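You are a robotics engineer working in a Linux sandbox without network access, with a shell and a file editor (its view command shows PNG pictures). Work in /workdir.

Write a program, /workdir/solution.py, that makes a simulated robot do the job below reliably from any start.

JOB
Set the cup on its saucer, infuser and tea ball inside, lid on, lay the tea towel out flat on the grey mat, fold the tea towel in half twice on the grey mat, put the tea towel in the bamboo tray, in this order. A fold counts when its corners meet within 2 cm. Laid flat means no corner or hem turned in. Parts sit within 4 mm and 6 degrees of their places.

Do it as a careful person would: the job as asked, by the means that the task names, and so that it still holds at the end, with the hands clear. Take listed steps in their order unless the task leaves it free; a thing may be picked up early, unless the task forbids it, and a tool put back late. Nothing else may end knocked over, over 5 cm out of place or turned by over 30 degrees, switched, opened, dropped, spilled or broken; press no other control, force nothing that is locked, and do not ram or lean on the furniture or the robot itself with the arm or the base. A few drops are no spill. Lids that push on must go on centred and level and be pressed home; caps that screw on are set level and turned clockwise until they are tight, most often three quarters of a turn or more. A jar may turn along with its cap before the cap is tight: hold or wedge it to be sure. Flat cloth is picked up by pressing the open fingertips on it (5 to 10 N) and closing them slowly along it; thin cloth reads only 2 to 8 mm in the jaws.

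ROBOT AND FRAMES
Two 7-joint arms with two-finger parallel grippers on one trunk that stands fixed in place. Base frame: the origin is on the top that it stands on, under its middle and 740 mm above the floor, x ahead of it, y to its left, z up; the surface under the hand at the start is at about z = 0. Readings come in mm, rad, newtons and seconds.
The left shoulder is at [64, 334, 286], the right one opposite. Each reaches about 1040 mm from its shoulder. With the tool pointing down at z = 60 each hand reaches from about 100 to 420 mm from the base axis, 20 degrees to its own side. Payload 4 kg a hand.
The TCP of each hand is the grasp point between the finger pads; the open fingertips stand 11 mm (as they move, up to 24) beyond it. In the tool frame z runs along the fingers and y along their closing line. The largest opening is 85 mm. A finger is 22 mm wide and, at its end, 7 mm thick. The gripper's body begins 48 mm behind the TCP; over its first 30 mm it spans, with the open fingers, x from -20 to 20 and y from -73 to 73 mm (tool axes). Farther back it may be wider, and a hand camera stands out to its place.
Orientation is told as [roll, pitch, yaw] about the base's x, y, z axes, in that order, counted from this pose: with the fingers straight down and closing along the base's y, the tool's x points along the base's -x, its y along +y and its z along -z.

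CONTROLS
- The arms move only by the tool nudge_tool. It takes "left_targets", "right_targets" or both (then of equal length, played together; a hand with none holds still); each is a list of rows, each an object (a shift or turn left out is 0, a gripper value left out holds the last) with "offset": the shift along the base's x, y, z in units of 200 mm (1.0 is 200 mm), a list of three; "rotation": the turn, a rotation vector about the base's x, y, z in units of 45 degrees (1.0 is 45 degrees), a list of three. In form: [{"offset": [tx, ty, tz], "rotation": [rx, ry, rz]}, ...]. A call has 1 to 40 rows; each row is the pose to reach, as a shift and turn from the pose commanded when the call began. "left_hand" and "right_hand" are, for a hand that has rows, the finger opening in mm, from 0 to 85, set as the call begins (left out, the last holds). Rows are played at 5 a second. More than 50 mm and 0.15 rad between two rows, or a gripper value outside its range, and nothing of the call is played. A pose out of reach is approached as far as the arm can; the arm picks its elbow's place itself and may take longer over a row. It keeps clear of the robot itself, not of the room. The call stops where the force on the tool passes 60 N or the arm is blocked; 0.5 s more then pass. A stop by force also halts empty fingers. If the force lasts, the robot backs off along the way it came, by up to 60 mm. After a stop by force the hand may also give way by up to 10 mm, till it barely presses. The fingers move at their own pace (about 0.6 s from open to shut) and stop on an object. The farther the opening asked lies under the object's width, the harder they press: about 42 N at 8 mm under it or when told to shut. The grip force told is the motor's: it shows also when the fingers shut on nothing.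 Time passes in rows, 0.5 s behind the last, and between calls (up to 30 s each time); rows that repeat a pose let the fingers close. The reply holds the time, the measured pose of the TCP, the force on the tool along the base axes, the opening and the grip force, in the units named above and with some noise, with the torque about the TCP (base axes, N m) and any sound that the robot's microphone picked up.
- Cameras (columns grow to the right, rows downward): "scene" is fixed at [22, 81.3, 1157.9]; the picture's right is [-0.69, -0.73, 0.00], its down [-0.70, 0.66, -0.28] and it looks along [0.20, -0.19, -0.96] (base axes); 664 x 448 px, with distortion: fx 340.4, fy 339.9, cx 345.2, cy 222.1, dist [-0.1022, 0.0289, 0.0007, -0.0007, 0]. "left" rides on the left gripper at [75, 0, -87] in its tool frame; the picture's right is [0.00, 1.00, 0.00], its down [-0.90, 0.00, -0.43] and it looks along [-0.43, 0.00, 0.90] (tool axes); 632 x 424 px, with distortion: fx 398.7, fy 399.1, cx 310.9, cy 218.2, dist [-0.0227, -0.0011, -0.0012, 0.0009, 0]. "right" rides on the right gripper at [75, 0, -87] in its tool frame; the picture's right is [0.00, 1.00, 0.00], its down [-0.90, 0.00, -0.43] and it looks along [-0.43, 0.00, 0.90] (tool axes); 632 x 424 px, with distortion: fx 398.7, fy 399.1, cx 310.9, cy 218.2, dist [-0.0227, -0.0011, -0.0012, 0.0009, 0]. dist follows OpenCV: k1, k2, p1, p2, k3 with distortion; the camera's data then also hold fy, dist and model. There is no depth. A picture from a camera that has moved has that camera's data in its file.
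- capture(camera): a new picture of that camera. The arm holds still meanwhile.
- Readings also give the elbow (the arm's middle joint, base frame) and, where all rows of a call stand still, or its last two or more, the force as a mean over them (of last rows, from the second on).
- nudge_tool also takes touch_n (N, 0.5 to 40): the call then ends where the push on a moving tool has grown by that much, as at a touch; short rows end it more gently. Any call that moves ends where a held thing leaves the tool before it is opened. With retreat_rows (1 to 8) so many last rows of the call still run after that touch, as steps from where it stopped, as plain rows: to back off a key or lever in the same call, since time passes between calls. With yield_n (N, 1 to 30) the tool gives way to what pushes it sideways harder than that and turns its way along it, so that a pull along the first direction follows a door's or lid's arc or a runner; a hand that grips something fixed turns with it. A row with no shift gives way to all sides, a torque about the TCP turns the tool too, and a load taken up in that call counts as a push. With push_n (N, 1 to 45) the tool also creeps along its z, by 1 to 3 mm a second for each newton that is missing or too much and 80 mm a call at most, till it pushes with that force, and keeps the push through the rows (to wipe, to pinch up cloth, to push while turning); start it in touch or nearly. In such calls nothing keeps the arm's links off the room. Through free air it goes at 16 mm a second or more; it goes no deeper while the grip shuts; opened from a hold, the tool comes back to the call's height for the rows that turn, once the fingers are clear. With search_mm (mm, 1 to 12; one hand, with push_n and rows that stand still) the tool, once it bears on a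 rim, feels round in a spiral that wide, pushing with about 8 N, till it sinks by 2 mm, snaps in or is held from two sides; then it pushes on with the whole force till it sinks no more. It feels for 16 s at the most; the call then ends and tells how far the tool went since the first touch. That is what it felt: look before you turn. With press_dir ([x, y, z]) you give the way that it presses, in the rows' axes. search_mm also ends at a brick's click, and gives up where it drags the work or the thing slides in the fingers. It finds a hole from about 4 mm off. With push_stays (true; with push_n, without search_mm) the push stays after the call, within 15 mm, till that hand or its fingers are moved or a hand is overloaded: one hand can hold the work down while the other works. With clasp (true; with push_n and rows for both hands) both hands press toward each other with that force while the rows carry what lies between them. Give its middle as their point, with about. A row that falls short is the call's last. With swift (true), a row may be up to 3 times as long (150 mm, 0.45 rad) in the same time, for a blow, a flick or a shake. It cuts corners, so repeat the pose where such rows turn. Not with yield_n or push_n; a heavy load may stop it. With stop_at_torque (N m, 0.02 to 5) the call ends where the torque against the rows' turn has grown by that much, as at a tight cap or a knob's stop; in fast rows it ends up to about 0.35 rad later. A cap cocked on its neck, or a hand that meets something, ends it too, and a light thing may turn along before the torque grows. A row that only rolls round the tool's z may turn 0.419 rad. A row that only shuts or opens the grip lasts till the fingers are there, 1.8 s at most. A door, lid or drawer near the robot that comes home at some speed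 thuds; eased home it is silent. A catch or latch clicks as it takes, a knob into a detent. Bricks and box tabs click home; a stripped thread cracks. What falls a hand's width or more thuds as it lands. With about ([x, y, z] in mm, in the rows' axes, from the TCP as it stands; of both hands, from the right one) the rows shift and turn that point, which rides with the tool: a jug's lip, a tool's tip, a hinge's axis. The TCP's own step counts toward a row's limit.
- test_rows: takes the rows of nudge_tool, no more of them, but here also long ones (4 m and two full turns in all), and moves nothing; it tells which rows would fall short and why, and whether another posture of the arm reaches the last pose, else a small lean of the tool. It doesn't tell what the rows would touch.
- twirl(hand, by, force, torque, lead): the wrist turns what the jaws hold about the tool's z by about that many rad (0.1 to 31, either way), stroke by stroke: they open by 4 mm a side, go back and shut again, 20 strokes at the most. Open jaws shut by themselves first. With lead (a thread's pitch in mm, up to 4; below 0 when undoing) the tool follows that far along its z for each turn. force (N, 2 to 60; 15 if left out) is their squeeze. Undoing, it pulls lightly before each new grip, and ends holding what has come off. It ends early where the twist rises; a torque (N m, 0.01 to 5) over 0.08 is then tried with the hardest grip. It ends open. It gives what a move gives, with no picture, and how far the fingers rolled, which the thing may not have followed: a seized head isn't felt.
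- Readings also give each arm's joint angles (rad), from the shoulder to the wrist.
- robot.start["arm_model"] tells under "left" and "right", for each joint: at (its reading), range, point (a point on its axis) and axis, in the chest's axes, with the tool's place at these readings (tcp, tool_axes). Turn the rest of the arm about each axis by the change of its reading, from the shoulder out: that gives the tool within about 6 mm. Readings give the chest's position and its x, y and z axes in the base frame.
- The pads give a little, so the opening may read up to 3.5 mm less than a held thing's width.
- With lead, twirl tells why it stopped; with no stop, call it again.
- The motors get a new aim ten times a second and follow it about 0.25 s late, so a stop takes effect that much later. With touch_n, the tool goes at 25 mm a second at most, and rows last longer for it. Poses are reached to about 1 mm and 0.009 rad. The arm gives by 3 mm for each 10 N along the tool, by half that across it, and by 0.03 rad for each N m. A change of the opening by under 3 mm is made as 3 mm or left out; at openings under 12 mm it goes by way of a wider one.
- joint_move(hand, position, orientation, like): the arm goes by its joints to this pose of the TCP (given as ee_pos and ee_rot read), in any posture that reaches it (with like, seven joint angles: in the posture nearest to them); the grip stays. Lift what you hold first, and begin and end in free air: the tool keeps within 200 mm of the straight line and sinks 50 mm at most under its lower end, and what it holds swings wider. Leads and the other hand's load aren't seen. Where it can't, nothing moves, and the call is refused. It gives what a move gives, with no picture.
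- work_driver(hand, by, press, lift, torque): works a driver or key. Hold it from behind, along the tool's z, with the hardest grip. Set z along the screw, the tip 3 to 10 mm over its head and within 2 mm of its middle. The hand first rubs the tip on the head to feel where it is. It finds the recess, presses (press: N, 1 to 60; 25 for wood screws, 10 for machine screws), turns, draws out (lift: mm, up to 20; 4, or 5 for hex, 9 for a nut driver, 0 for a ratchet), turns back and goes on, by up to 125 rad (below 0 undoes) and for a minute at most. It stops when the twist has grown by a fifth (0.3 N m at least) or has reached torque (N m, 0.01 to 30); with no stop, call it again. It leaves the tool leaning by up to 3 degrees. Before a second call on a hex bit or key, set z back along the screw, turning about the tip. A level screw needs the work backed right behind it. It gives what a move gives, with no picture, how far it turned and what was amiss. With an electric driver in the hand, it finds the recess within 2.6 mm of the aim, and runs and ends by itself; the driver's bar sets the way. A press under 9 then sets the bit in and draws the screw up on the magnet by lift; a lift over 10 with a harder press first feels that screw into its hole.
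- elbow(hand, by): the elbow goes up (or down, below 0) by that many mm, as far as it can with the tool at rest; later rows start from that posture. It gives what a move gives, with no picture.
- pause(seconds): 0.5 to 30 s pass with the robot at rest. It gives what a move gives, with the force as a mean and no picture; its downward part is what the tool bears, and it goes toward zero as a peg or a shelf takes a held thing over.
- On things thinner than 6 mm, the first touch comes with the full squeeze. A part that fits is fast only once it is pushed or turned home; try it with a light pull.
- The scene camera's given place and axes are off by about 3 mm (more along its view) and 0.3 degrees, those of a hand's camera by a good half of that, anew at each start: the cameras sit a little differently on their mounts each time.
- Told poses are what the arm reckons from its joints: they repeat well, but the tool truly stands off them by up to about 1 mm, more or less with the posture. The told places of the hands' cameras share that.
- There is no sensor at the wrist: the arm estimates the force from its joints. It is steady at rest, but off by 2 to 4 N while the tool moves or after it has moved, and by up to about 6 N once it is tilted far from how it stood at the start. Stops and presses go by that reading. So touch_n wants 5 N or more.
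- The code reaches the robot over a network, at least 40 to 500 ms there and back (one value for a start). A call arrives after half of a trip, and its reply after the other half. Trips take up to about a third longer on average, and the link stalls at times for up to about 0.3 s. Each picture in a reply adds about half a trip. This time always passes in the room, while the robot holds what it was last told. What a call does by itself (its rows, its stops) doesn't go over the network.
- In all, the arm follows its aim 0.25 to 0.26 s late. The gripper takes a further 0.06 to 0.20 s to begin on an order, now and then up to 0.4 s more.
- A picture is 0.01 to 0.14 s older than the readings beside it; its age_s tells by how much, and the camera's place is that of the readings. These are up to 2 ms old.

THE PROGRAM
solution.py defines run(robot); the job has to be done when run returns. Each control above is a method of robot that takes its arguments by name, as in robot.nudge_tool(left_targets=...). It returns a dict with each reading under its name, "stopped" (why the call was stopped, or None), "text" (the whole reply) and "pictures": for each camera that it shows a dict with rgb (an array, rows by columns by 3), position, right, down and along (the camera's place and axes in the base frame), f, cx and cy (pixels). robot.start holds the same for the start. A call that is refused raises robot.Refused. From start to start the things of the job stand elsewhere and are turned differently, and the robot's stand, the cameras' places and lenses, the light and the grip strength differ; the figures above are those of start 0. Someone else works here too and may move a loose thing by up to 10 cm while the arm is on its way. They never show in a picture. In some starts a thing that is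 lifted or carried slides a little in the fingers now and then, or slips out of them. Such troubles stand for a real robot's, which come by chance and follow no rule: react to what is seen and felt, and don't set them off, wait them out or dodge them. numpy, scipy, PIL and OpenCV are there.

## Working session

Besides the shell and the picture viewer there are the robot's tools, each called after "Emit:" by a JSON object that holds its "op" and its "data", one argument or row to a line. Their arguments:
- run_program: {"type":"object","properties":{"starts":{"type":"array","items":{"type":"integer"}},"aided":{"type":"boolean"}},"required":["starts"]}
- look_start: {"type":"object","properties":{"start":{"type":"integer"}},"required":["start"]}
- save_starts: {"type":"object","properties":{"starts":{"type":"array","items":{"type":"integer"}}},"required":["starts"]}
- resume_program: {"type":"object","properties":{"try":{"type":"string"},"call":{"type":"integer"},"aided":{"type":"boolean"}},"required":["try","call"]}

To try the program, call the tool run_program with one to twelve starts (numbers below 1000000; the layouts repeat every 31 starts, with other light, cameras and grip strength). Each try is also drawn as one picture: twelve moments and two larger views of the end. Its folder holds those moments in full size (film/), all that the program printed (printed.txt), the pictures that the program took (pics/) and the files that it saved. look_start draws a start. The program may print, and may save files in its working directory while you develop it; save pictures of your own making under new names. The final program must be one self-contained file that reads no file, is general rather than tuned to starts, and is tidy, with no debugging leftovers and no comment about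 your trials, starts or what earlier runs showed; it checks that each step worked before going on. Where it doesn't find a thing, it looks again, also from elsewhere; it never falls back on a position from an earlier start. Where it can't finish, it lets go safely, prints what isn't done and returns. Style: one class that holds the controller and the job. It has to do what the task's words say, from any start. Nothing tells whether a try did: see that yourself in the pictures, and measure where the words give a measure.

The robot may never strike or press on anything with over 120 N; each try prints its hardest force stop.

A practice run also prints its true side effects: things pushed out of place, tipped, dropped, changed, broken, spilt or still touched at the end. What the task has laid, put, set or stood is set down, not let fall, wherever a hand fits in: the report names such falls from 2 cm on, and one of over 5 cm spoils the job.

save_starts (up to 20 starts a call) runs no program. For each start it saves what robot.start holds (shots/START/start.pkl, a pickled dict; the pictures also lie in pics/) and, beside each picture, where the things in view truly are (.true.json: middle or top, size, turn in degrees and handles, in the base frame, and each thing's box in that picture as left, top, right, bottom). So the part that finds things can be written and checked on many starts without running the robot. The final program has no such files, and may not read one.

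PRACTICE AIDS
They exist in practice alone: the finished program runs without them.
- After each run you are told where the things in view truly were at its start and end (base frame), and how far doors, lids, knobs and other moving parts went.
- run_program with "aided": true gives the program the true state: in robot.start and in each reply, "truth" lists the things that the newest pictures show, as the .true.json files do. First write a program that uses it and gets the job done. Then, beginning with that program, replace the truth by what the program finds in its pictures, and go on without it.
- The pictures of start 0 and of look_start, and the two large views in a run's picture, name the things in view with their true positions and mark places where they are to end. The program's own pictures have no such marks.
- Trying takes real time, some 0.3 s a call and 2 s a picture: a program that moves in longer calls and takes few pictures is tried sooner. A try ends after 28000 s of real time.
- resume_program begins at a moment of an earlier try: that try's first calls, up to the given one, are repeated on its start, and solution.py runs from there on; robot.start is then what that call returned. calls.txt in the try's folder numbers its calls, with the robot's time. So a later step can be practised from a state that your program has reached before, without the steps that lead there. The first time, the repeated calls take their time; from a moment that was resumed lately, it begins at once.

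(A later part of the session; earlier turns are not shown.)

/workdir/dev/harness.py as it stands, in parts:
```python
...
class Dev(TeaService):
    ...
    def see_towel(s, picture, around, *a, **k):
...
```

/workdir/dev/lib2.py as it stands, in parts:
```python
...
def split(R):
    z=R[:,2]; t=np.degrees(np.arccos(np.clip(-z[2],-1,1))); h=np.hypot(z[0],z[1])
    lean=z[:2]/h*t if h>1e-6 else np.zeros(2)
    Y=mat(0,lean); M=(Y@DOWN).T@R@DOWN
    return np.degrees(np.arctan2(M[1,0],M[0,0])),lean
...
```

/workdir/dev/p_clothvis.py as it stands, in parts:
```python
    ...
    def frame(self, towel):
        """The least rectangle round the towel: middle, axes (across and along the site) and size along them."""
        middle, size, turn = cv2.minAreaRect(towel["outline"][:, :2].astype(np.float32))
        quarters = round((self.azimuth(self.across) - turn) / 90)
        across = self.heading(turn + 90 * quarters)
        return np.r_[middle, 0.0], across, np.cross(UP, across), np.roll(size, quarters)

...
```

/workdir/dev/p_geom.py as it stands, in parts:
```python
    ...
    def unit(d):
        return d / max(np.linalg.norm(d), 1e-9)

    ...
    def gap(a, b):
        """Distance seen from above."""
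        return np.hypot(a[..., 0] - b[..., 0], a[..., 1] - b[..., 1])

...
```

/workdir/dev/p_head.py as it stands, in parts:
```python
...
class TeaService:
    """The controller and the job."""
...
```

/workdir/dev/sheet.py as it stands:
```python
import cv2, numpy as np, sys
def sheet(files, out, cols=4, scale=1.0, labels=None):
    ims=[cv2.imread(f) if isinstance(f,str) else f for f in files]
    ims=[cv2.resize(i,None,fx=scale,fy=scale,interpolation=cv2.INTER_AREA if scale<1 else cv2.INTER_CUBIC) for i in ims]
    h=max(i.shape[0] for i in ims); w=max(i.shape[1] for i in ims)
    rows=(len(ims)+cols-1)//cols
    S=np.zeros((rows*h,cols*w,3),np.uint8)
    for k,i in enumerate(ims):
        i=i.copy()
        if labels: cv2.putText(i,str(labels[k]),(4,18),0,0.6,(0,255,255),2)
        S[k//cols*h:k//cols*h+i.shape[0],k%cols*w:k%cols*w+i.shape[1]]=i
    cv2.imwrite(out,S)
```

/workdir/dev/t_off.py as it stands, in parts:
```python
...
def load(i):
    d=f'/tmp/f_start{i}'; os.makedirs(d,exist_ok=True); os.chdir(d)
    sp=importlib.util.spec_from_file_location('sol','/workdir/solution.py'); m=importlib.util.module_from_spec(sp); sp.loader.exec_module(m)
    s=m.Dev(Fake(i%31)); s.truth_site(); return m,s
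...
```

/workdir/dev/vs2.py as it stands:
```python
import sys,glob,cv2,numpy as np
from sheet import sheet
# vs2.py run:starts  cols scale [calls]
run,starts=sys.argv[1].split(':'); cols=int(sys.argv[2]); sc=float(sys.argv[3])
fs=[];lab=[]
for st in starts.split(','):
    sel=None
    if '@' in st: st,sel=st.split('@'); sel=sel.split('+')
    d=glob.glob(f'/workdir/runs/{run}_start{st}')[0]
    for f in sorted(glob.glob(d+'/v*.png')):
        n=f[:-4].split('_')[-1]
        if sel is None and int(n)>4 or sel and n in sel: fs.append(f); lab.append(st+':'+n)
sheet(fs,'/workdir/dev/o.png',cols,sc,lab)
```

```bash
cd /workdir/dev; python3 vs2.py 056:11@72+76+106+143,18@47+84+119+154,13@54+94,16@68+97,30@110+130,3@57+91 4 0.9
```

```text
(no output)
```

View /workdir/dev/o.png

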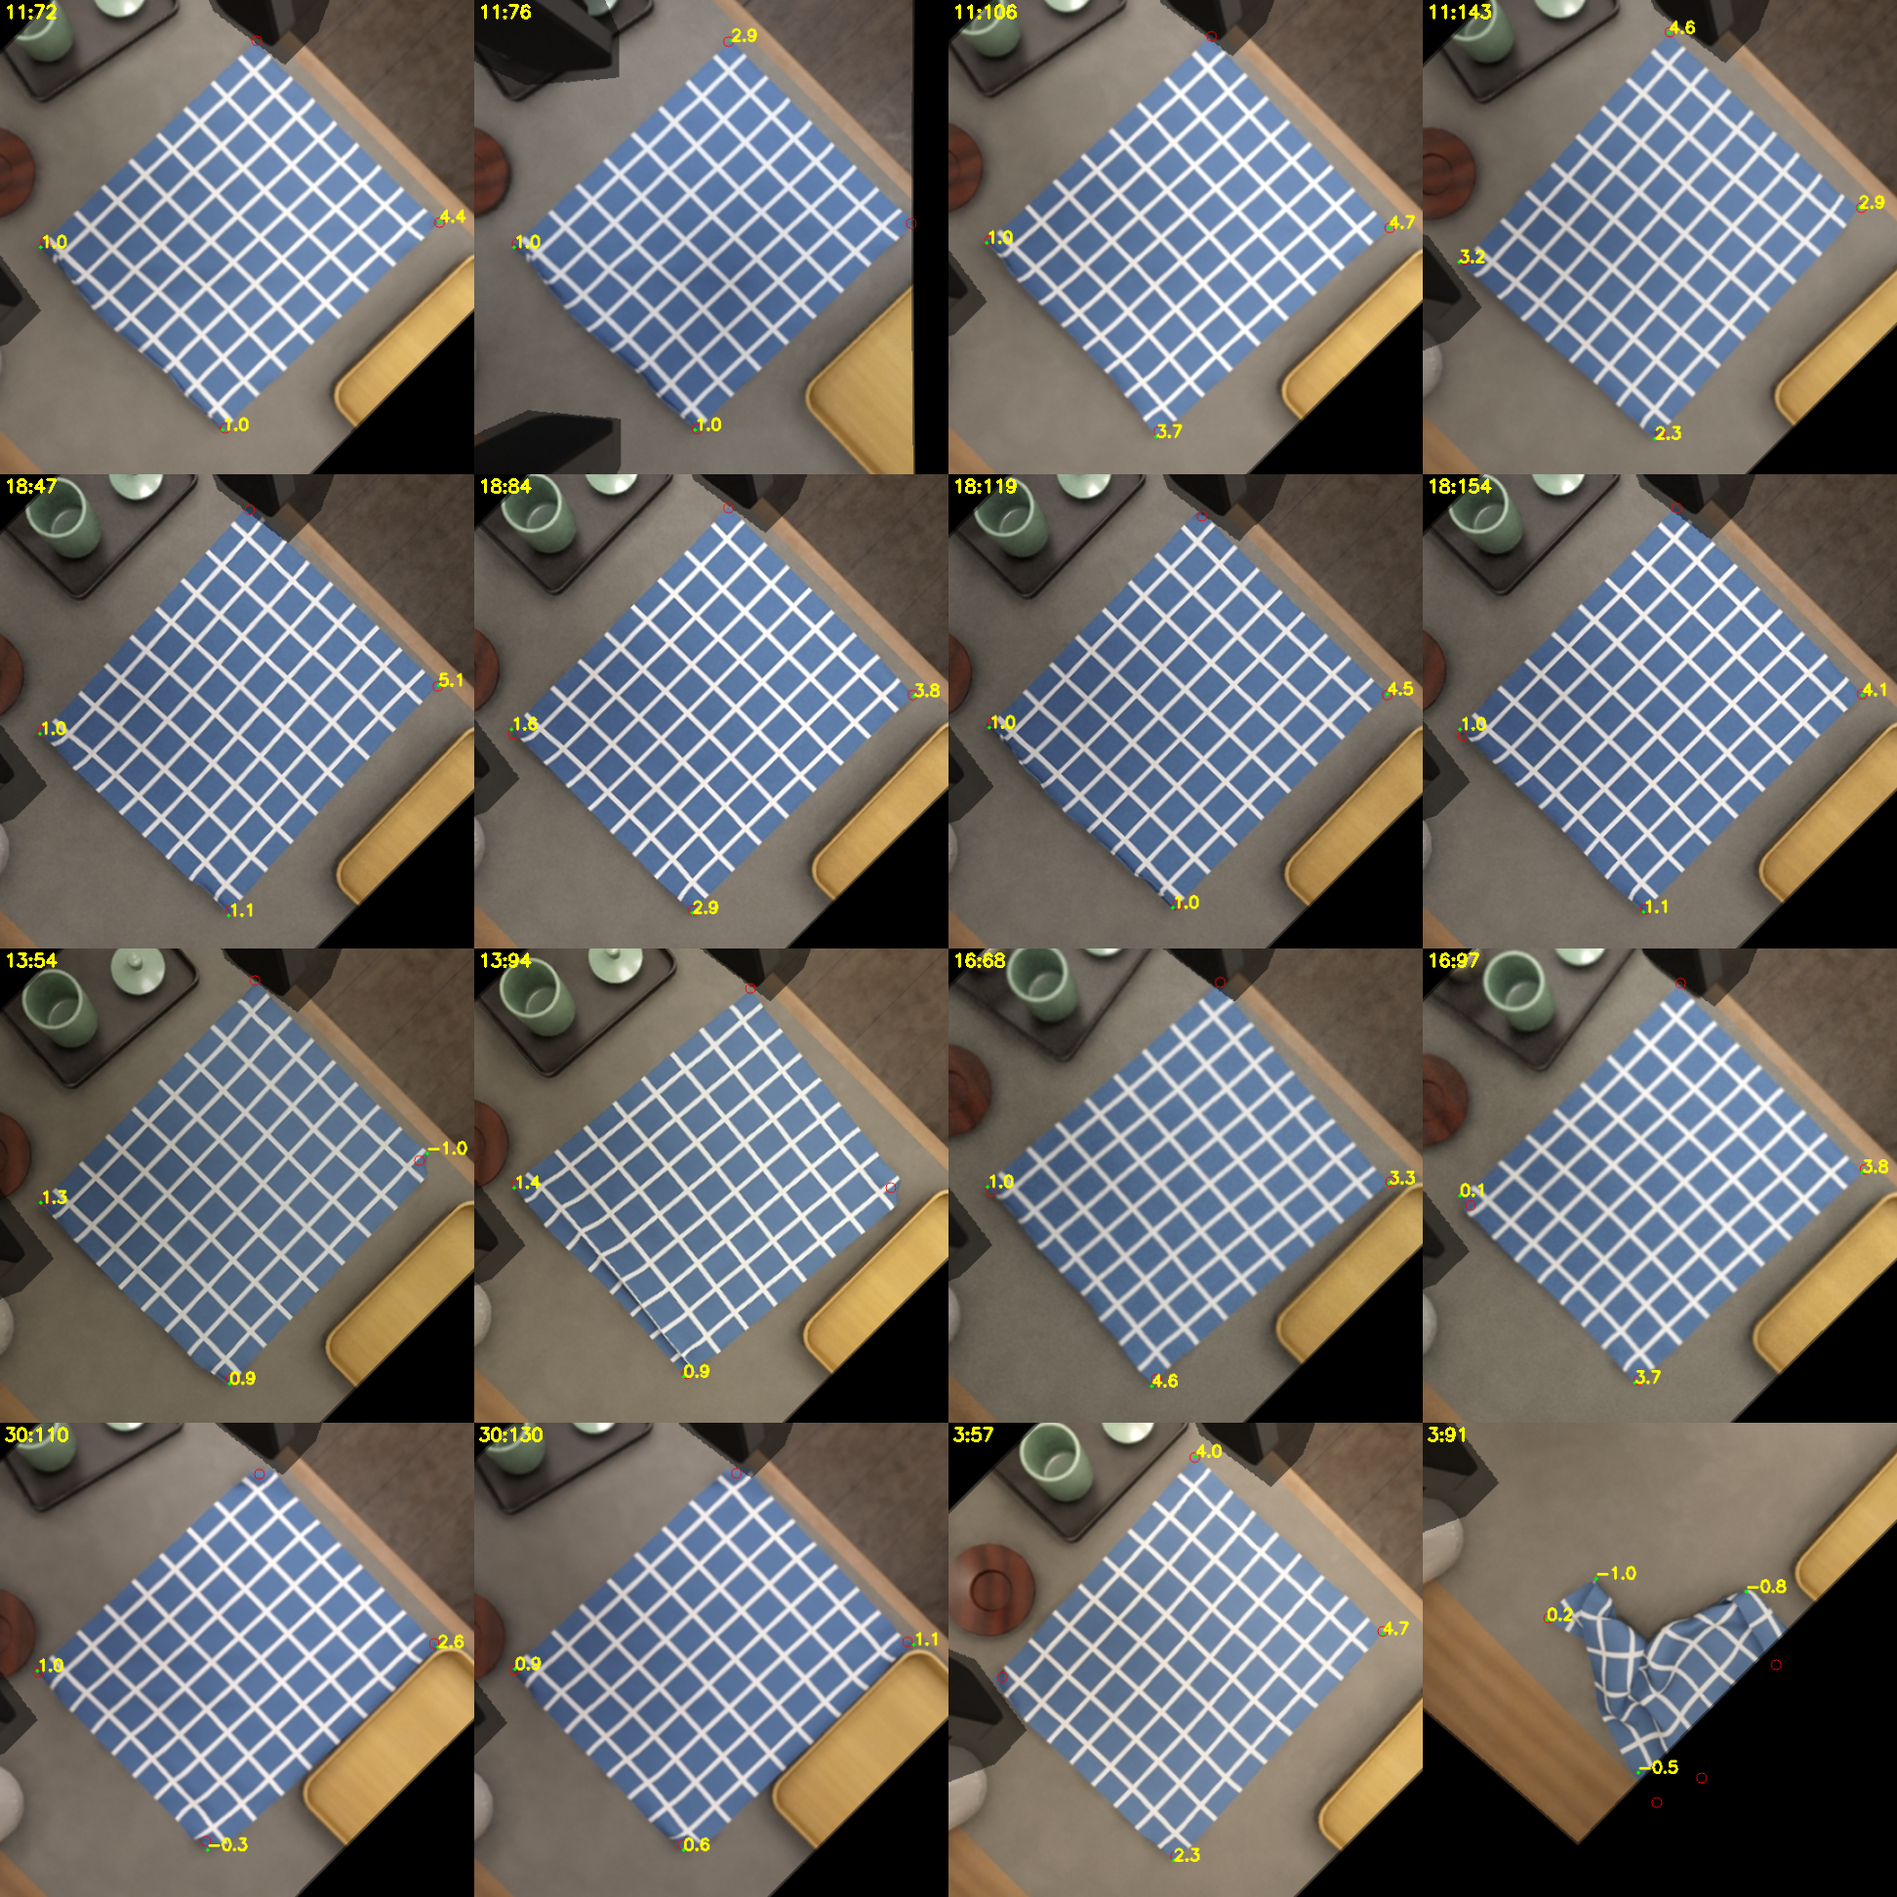

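```bash
cd /workdir/dev; python3 vs2.py 056:3@115,8@72+102+131+160,11@24,16@132+161,18@24,21@61+90,24@73+176,29@38+204,30@144,27@41+54,24@95+132,29@65 7 0.55; cd ../runs; grep -h -B1 "pinch has not" 056*/log.txt | grep '^#' | sed 's/ E\[[^]]*\]//' | cut -c1-100 | awk '{$2="";print}'; grep -h -B1 "FELL SHORT" 056_start{11,13,14,18}/log.txt | sed 's/ E\[[^]]*\]//' | cut -c1-330 | head -20
```

```text
#8  R[764.8 8.8 2.4] tw255 [-0. -0.] w0.0 F[0 1 7]
#86  R[474.6 235. 1. ] tw282 [0. 0.] w0.0 F[-1 1 9]
#99  R[478.5 248.6 1.3] tw285 [0. 0.] w1.4 F[2 2 8]
#120  L[308.8 219.1 1.5] tw139 [-0. -0.] w0.0 F[ 1 -1 7]
#144  L[277.5 183.6 1.6] tw198 [-0. 0.] w1.4 F[0 2 8]
#32  R[510. 197. 1.1] tw295 [0. 0.] w1.5 F[ 0 -1 8]
#45  R[515.5 204.5 1.6] tw292 [ 3. -0.] w1.5 F[-1 -1 7]
#58  R[520.9 214.3 14.8] tw283 [21. 1.] w0.0 F[-2 -1 -1]
#71  R[519.5 218.5 5.5] tw287 [24. 0.] w1.5 F[-2 1 7]
#104  R[411.2 190. 1.3] tw154 [-0. 0.] w1.5 F[ 1 -1 8]
#9  R[739.3 25.3 1.9] tw30 [ 0. -0.] w1.6 F[-1 2 8]
#53  R[692.3 -0.3 1.3] tw94 [ 0. -1.] w1.6 F[0 0 7]
#77  L[271.6 28.7 2.4] tw118 [-0. -1.] w0.0 F[1 0 8]
#101  L[326.5 76.6 2.5] tw210 [-0. 0.] w1.6 F[-1 -1 9]
#29  R[445.1 173.8 2. ] tw162 [-0. 0.] w0.0 F[-1 1 7]
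#46  R[270.6 -51.9 6.5] tw126 [30. -0.] w1.6 F[ 1 2 11]
#16  L[421.7 130.8 2.2] tw159 [-0. -0.] w0.0 F[3 1 8]
#89 t=195.5  L[257.2 -70.4   7.3] tw215 [-0. -0.] w37.4 F[ 1 -1  0] R[527.7 -73.8   7.1] tw160 [-0. -0.] w36.7 F[ 1  0 -2]
   FELL SHORT {'left': array([257.8, -74.2,  60. ]), 'right': array([527.2, -74. ,  60. ])} {'left': [1.538, 0.899, 0.175, 1.398, -0.176, 0.857, -0.482], 'right': [-0.536, 0.548, -0.236, 2.405, 0.564, 0.227, -0.92]}
--
#118 t=251.4  L[263.   73.  183.4] tw248 [10. -0.] w0.0 F[ 2 -1  1]
   FELL SHORT {'left': array([288.4,  14.3,  47.3])} {'left': [1.295, 0.593, 0.325, 1.401, -0.333, 1.283, -0.885]}
--
#33 t=89.6  L[254.9 -63.7   6.3] tw135 [-10.  10.] w37.4 F[1 2 3] R[506.1 -75.1   7.2] tw153 [1. 0.] w37.1 F[ 0 -1  2]
   FELL SHORT {'left': array([255.8, -73.9,  60. ]), 'right': array([506.4, -74.9,  60. ])} {'left': [1.133, 0.944, -0.29, 1.386, -0.016, 0.862, 0.916], 'right': [-0.428, 0.531, -0.133, 2.445, 0.342, 0.197, -0.822]}
--
#167 t=414.7  L[258.5  50.3 233.4] tw170 [0. 0.] w2.1 F[-1  1  0] R[449.7 228.3 242.8] tw149 [ 0. -1.] w2.1 F[0 0 2]
   FELL SHORT {'left': array([250.9, 278.4, 380. ]), 'right': array([510.1, 278.4, 380. ])} {'left': [0.635, 0.88, -1.377, 1.326, 0.855, 1.583, -0.471], 'right': [0.574, 0.382, 0.281, 1.524, -0.122, 1.253, -0.419]}
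--
#169 t=417.2  L[258.6  50.1 253.2] tw170 [0. 0.] w37.1 F[ 0  2 -1]
   FELL SHORT {'left': array([259.1,  50.4, 293.4])} {'left': [0.644, 0.855, -1.381, 1.283, 0.834, 1.621, -0.45]}
--
#70 t=170.5  L[256.4 -69.8   6.6] tw215 [ 0. -0.] w37.2 F[0 0 0] R[513.7 -74.6   4.9] tw192 [-0. -0.] w37.2 F[1 4 2]
   FELL SHORT {'left': array([256.3, -73.5,  60. ]), 'right': array([514. , -73.7,  60. ])} {'left': [1.361, 0.911, -0.147, 1.382, 0.15, 0.864, -0.716], 'right': [-0.216, 0.532, 0.161, 2.45, -0.469, 0.187, 0.688]}
--
#113 t=260.7  R[237.2 264.  154.1] tw264 [-0.  0.] w37.6 F[-1  1  0]
   FELL SHORT {'right': array([223.1, 272.9, 150. ])} {'right': [0.447, 0.564, -0.637, 1.66, 0.372, 1.038, 1.127]}
```

View /workdir/dev/o.png

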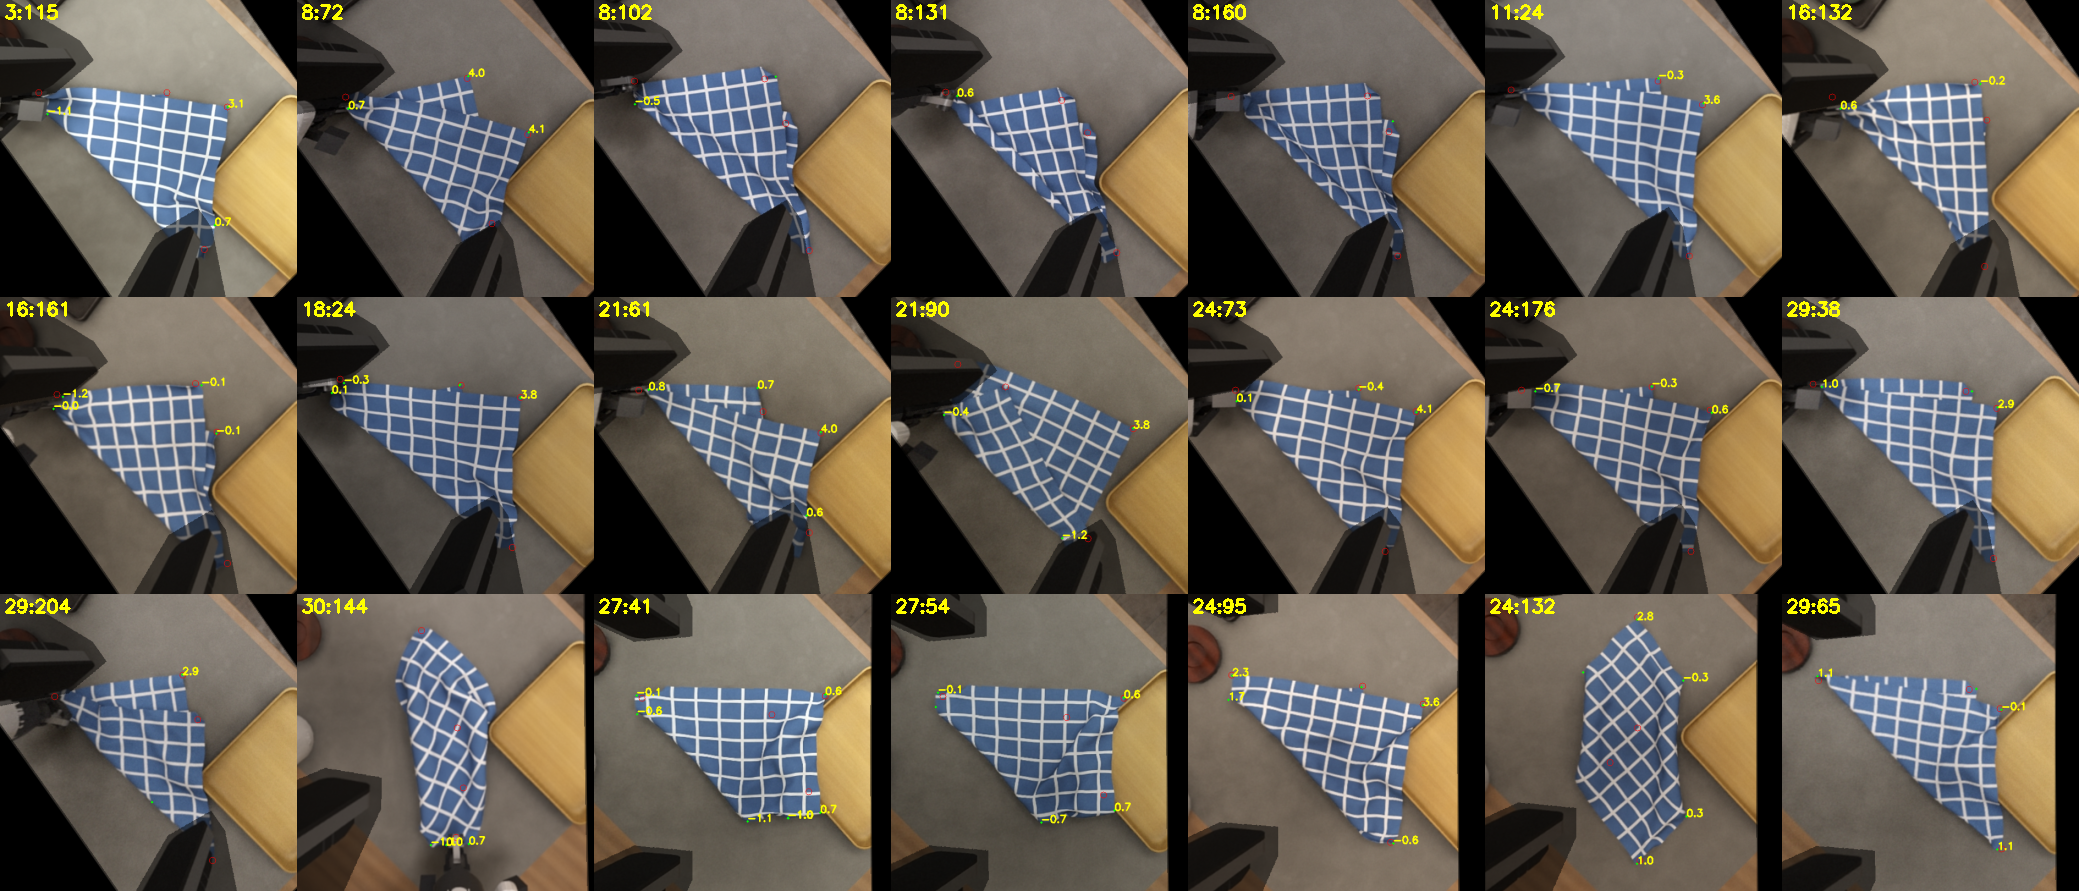

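```bash
cd /workdir/dev; cat > t_flat.py <<'E'
from t_off import *
import re
rows=[]
m,s=load(1)
for f in sorted(glob.glob('/workdir/runs/05[356]_start*/v*.pkl')):
    D=pickle.load(open(f,'rb'))
    if not D['open'] or D['open']<.9 or 'fingers' not in D['picture']: continue
    P=dict(D['picture']); 
    t=m.TeaService.see_towel(s,P,D['around'])
    if not t['whole']: continue
    mid,ac,al,size=s.frame(t); o=t['outline']-mid; a=o@ac; b=o@al
    if size[0]>size[1]: continue
    # side lines from the middle parts
    def line(x,y,sel): k=np.polyfit(x[sel],y[sel],1); return k
    Ls=[line(b,a,(np.abs(b)<130)&(sg*a>100)) for sg in(-1,1)]; Hs=[line(a,b,(np.abs(a)<110)&(sg*b>130)) for sg in(-1,1)]
    W=Ls[1][1]-Ls[0][1]; H=Hs[1][1]-Hs[0][1]
    out=[]
    for i in(0,1):
        for j in(0,1):
            bb=Hs[j][1]; 
            for _ in range(3): aa=np.polyval(Ls[i],bb); bb=np.polyval(Hs[j],aa)
            ideal=mid+aa*ac+bb*al; c=D['cs'][np.argmin(s.gap(D['cs'],ideal))]
            inw=(ideal-c)@s.unit((ideal-mid)); g=s.gap(t['outline'],ideal).min()
            rect=mid+((2*i-1)*size[0]*ac+(2*j-1)*size[1]*al)/2
            out.append((round(inw),int(c[2]),round(g,1),round(s.gap(t['outline'],rect).min(),1)))
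    rows.append((f.split('/')[-2][2:].replace('_start',':')+'#'+f[:-4].split('_')[-1],D['open'],t['area']/108000,W,H,out))
pickle.dump(rows,open('/workdir/dev/flatrows.pkl','wb'))
for r in sorted(rows,key=lambda r:-r[2]): print(r[0],r[1],'%.3f %.0f %.0f'%r[2:5],' '.join('%d/%d:%.0f'%o[:3] for o in r[5]))
E
python3 t_flat.py | awk 'NR%2==0'; grep -B4 "^#72 " ../runs/056_start8/log.txt | grep -E "#6[78]|#7" | cut -c1-150; grep -E "^#(66|67|198|199) " ../runs/056_start{8,29}/log.txt | cut -c1-130
```

```text
5:1#110 0.99 0.975 297 354 0/15:4 21/1:13 4/9:0 3/1:3
6:3#81 0.98 0.972 300 352 10/14:2 2/1:3 20/19:11 6/1:5
6:14#93 0.98 0.968 295 355 3/15:4 12/15:6 4/10:5 6/9:4
6:14#115 0.99 0.965 295 354 2/1:4 -2/1:2 6/3:5 5/11:3
6:14#111 0.99 0.965 295 354 2/1:4 -2/1:2 5/3:5 5/11:3
5:1#132 0.98 0.964 292 355 3/13:2 7/1:5 1/10:1 -3/1:2
5:9#88 0.99 0.961 294 353 7/20:1 1/4:1 -2/12:1 3/1:6
5:9#79 0.99 0.959 294 353 7/20:1 2/4:1 0/14:1 7/1:10
5:9#104 0.99 0.958 294 351 -6/7:1 3/1:4 1/15:2 0/1:2
6:11#143 0.99 0.957 295 350 4/15:1 -2/2:1 4/17:1 -3/1:2
3:1#2 0.98 0.957 292 353 1/13:2 2/1:1 -2/5:0 3/4:3
6:3#63 0.99 0.956 293 353 16/27:7 0/7:1 10/12:6 1/2:3
6:11#112 0.98 0.955 295 349 1/16:2 -1/1:0 1/18:3 3/1:2
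6:18#68 0.99 0.951 291 353 1/14:2 1/7:0 4/16:1 -1/3:0
6:11#92 0.99 0.951 294 351 10/16:6 -1/3:1 13/17:10 -2/1:2
5:17#77 0.98 0.948 295 345 1/1:7 2/1:3 -7/1:0 4/1:3
6:13#210 0.97 0.945 290 353 22/3:10 5/16:2 1/11:1 16/18:12
5:4#99 0.96 0.944 293 348 22/19:10 6/1:5 -5/9:4 12/1:8
5:2#100 0.98 0.942 293 348 5/16:7 -3/3:2 8/15:1 1/1:1
6:18#125 0.97 0.940 294 347 7/15:7 2/12:0 7/17:3 -1/1:0
5:4#84 0.95 0.939 293 348 21/19:10 6/1:6 0/11:2 13/1:9
5:30#108 0.96 0.934 291 348 9/15:6 1/7:4 -4/12:2 14/18:10
6:16#40 0.96 0.933 291 347 11/8:4 -3/4:0 5/15:2 6/13:7
6:11#49 0.97 0.932 290 348 8/16:4 1/6:2 3/15:1 1/1:4
6:27#148 0.96 0.925 289 346 5/15:4 4/1:6 -7/1:2 7/2:8
5:2#84 0.96 0.916 289 344 -1/1:4 -2/2:5 4/16:2 5/1:4
6:30#96 0.96 0.911 286 348 1/1:4 14/4:12 28/20:21 6/32:4
5:2#78 0.95 0.908 288 343 0/1:5 -2/2:5 21/4:11 6/1:5
6:16#81 0.94 0.902 282 344 0/2:3 -6/1:2 3/8:1 2/1:7
5:30#130 0.91 0.898 277 348 9/16:6 2/7:4 0/11:0 17/43:2
5:30#76 0.9 0.873 282 338 25/18:25 -1/1:5 22/5:20 -2/1:3
#70 t=173.0  R[616.   -1.6 160.4] tw222 [-1.  1.] w37.6 F[ 1 -2 -2] E[ 424. -175.  680.]
#71 t=175.7  R[473.6 182.5 318.7] tw198 [-12.  -0.] w84.8 F[ 0 -2 -1] E[ 338. -167.  701.]
#72 cap right [[540, 193, 1], [608, 33, 1], [390, 187, 1], [257, 7, 20]] 0.49 33.0
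../runs/056_start8/log.txt:#66 t=164.8  L[193.3 278.5 375.7] tw193 [-0. -0.] w2.7 F[ 2 -2  1] R[579.9 279.4 379.4] tw195 [-1.  0.]
../runs/056_start8/log.txt:#67 t=169.3  L[273.4  -0.8   7.8] tw224 [0. 0.] w2.7 F[-1  2  0] R[617.5  -0.9   7.9] tw223 [-1.  1.] w
../runs/056_start8/log.txt:#198 t=475.8  L[316.6   1.4  64.7] tw140 [-5.  5.] w37.2 F[ 1  2 -1] R[613.4  -6.2  64.8] tw145 [-1. -0
../runs/056_start8/log.txt:#199 t=477.3  L[321.8  23.4 159.3] tw138 [-5.  5.] w37.2 F[ 0  0 -1] R[612.6  -6.4 159.8] tw145 [-1. -0
../runs/056_start29/log.txt:#66 t=156.4  R[687.7  24.6 149.3] tw200 [ 0. -0.] w37.3 F[0 2 0] E[ 492. -160.  645.]
../runs/056_start29/log.txt:#67 t=157.9  R[685.3  25.5  11.9] tw199 [ 0. -0.] w37.3 F[0 2 0] E[ 560. -126.  590.]
../runs/056_start29/log.txt:#198 t=511.2  L[151.7 280.7 377.3] tw106 [ 0. -1.] w3.2 F[ 2 -4  1] R[602.5 277.4 377.3] tw259 [-0.  1
../runs/056_start29/log.txt:#199 t=515.9  L[261.5  -1.4   8.2] tw139 [-0. 14.] w2.8 F[0 0 1] R[670.3  -0.3   9.2] tw288 [0. 0.] w1
```

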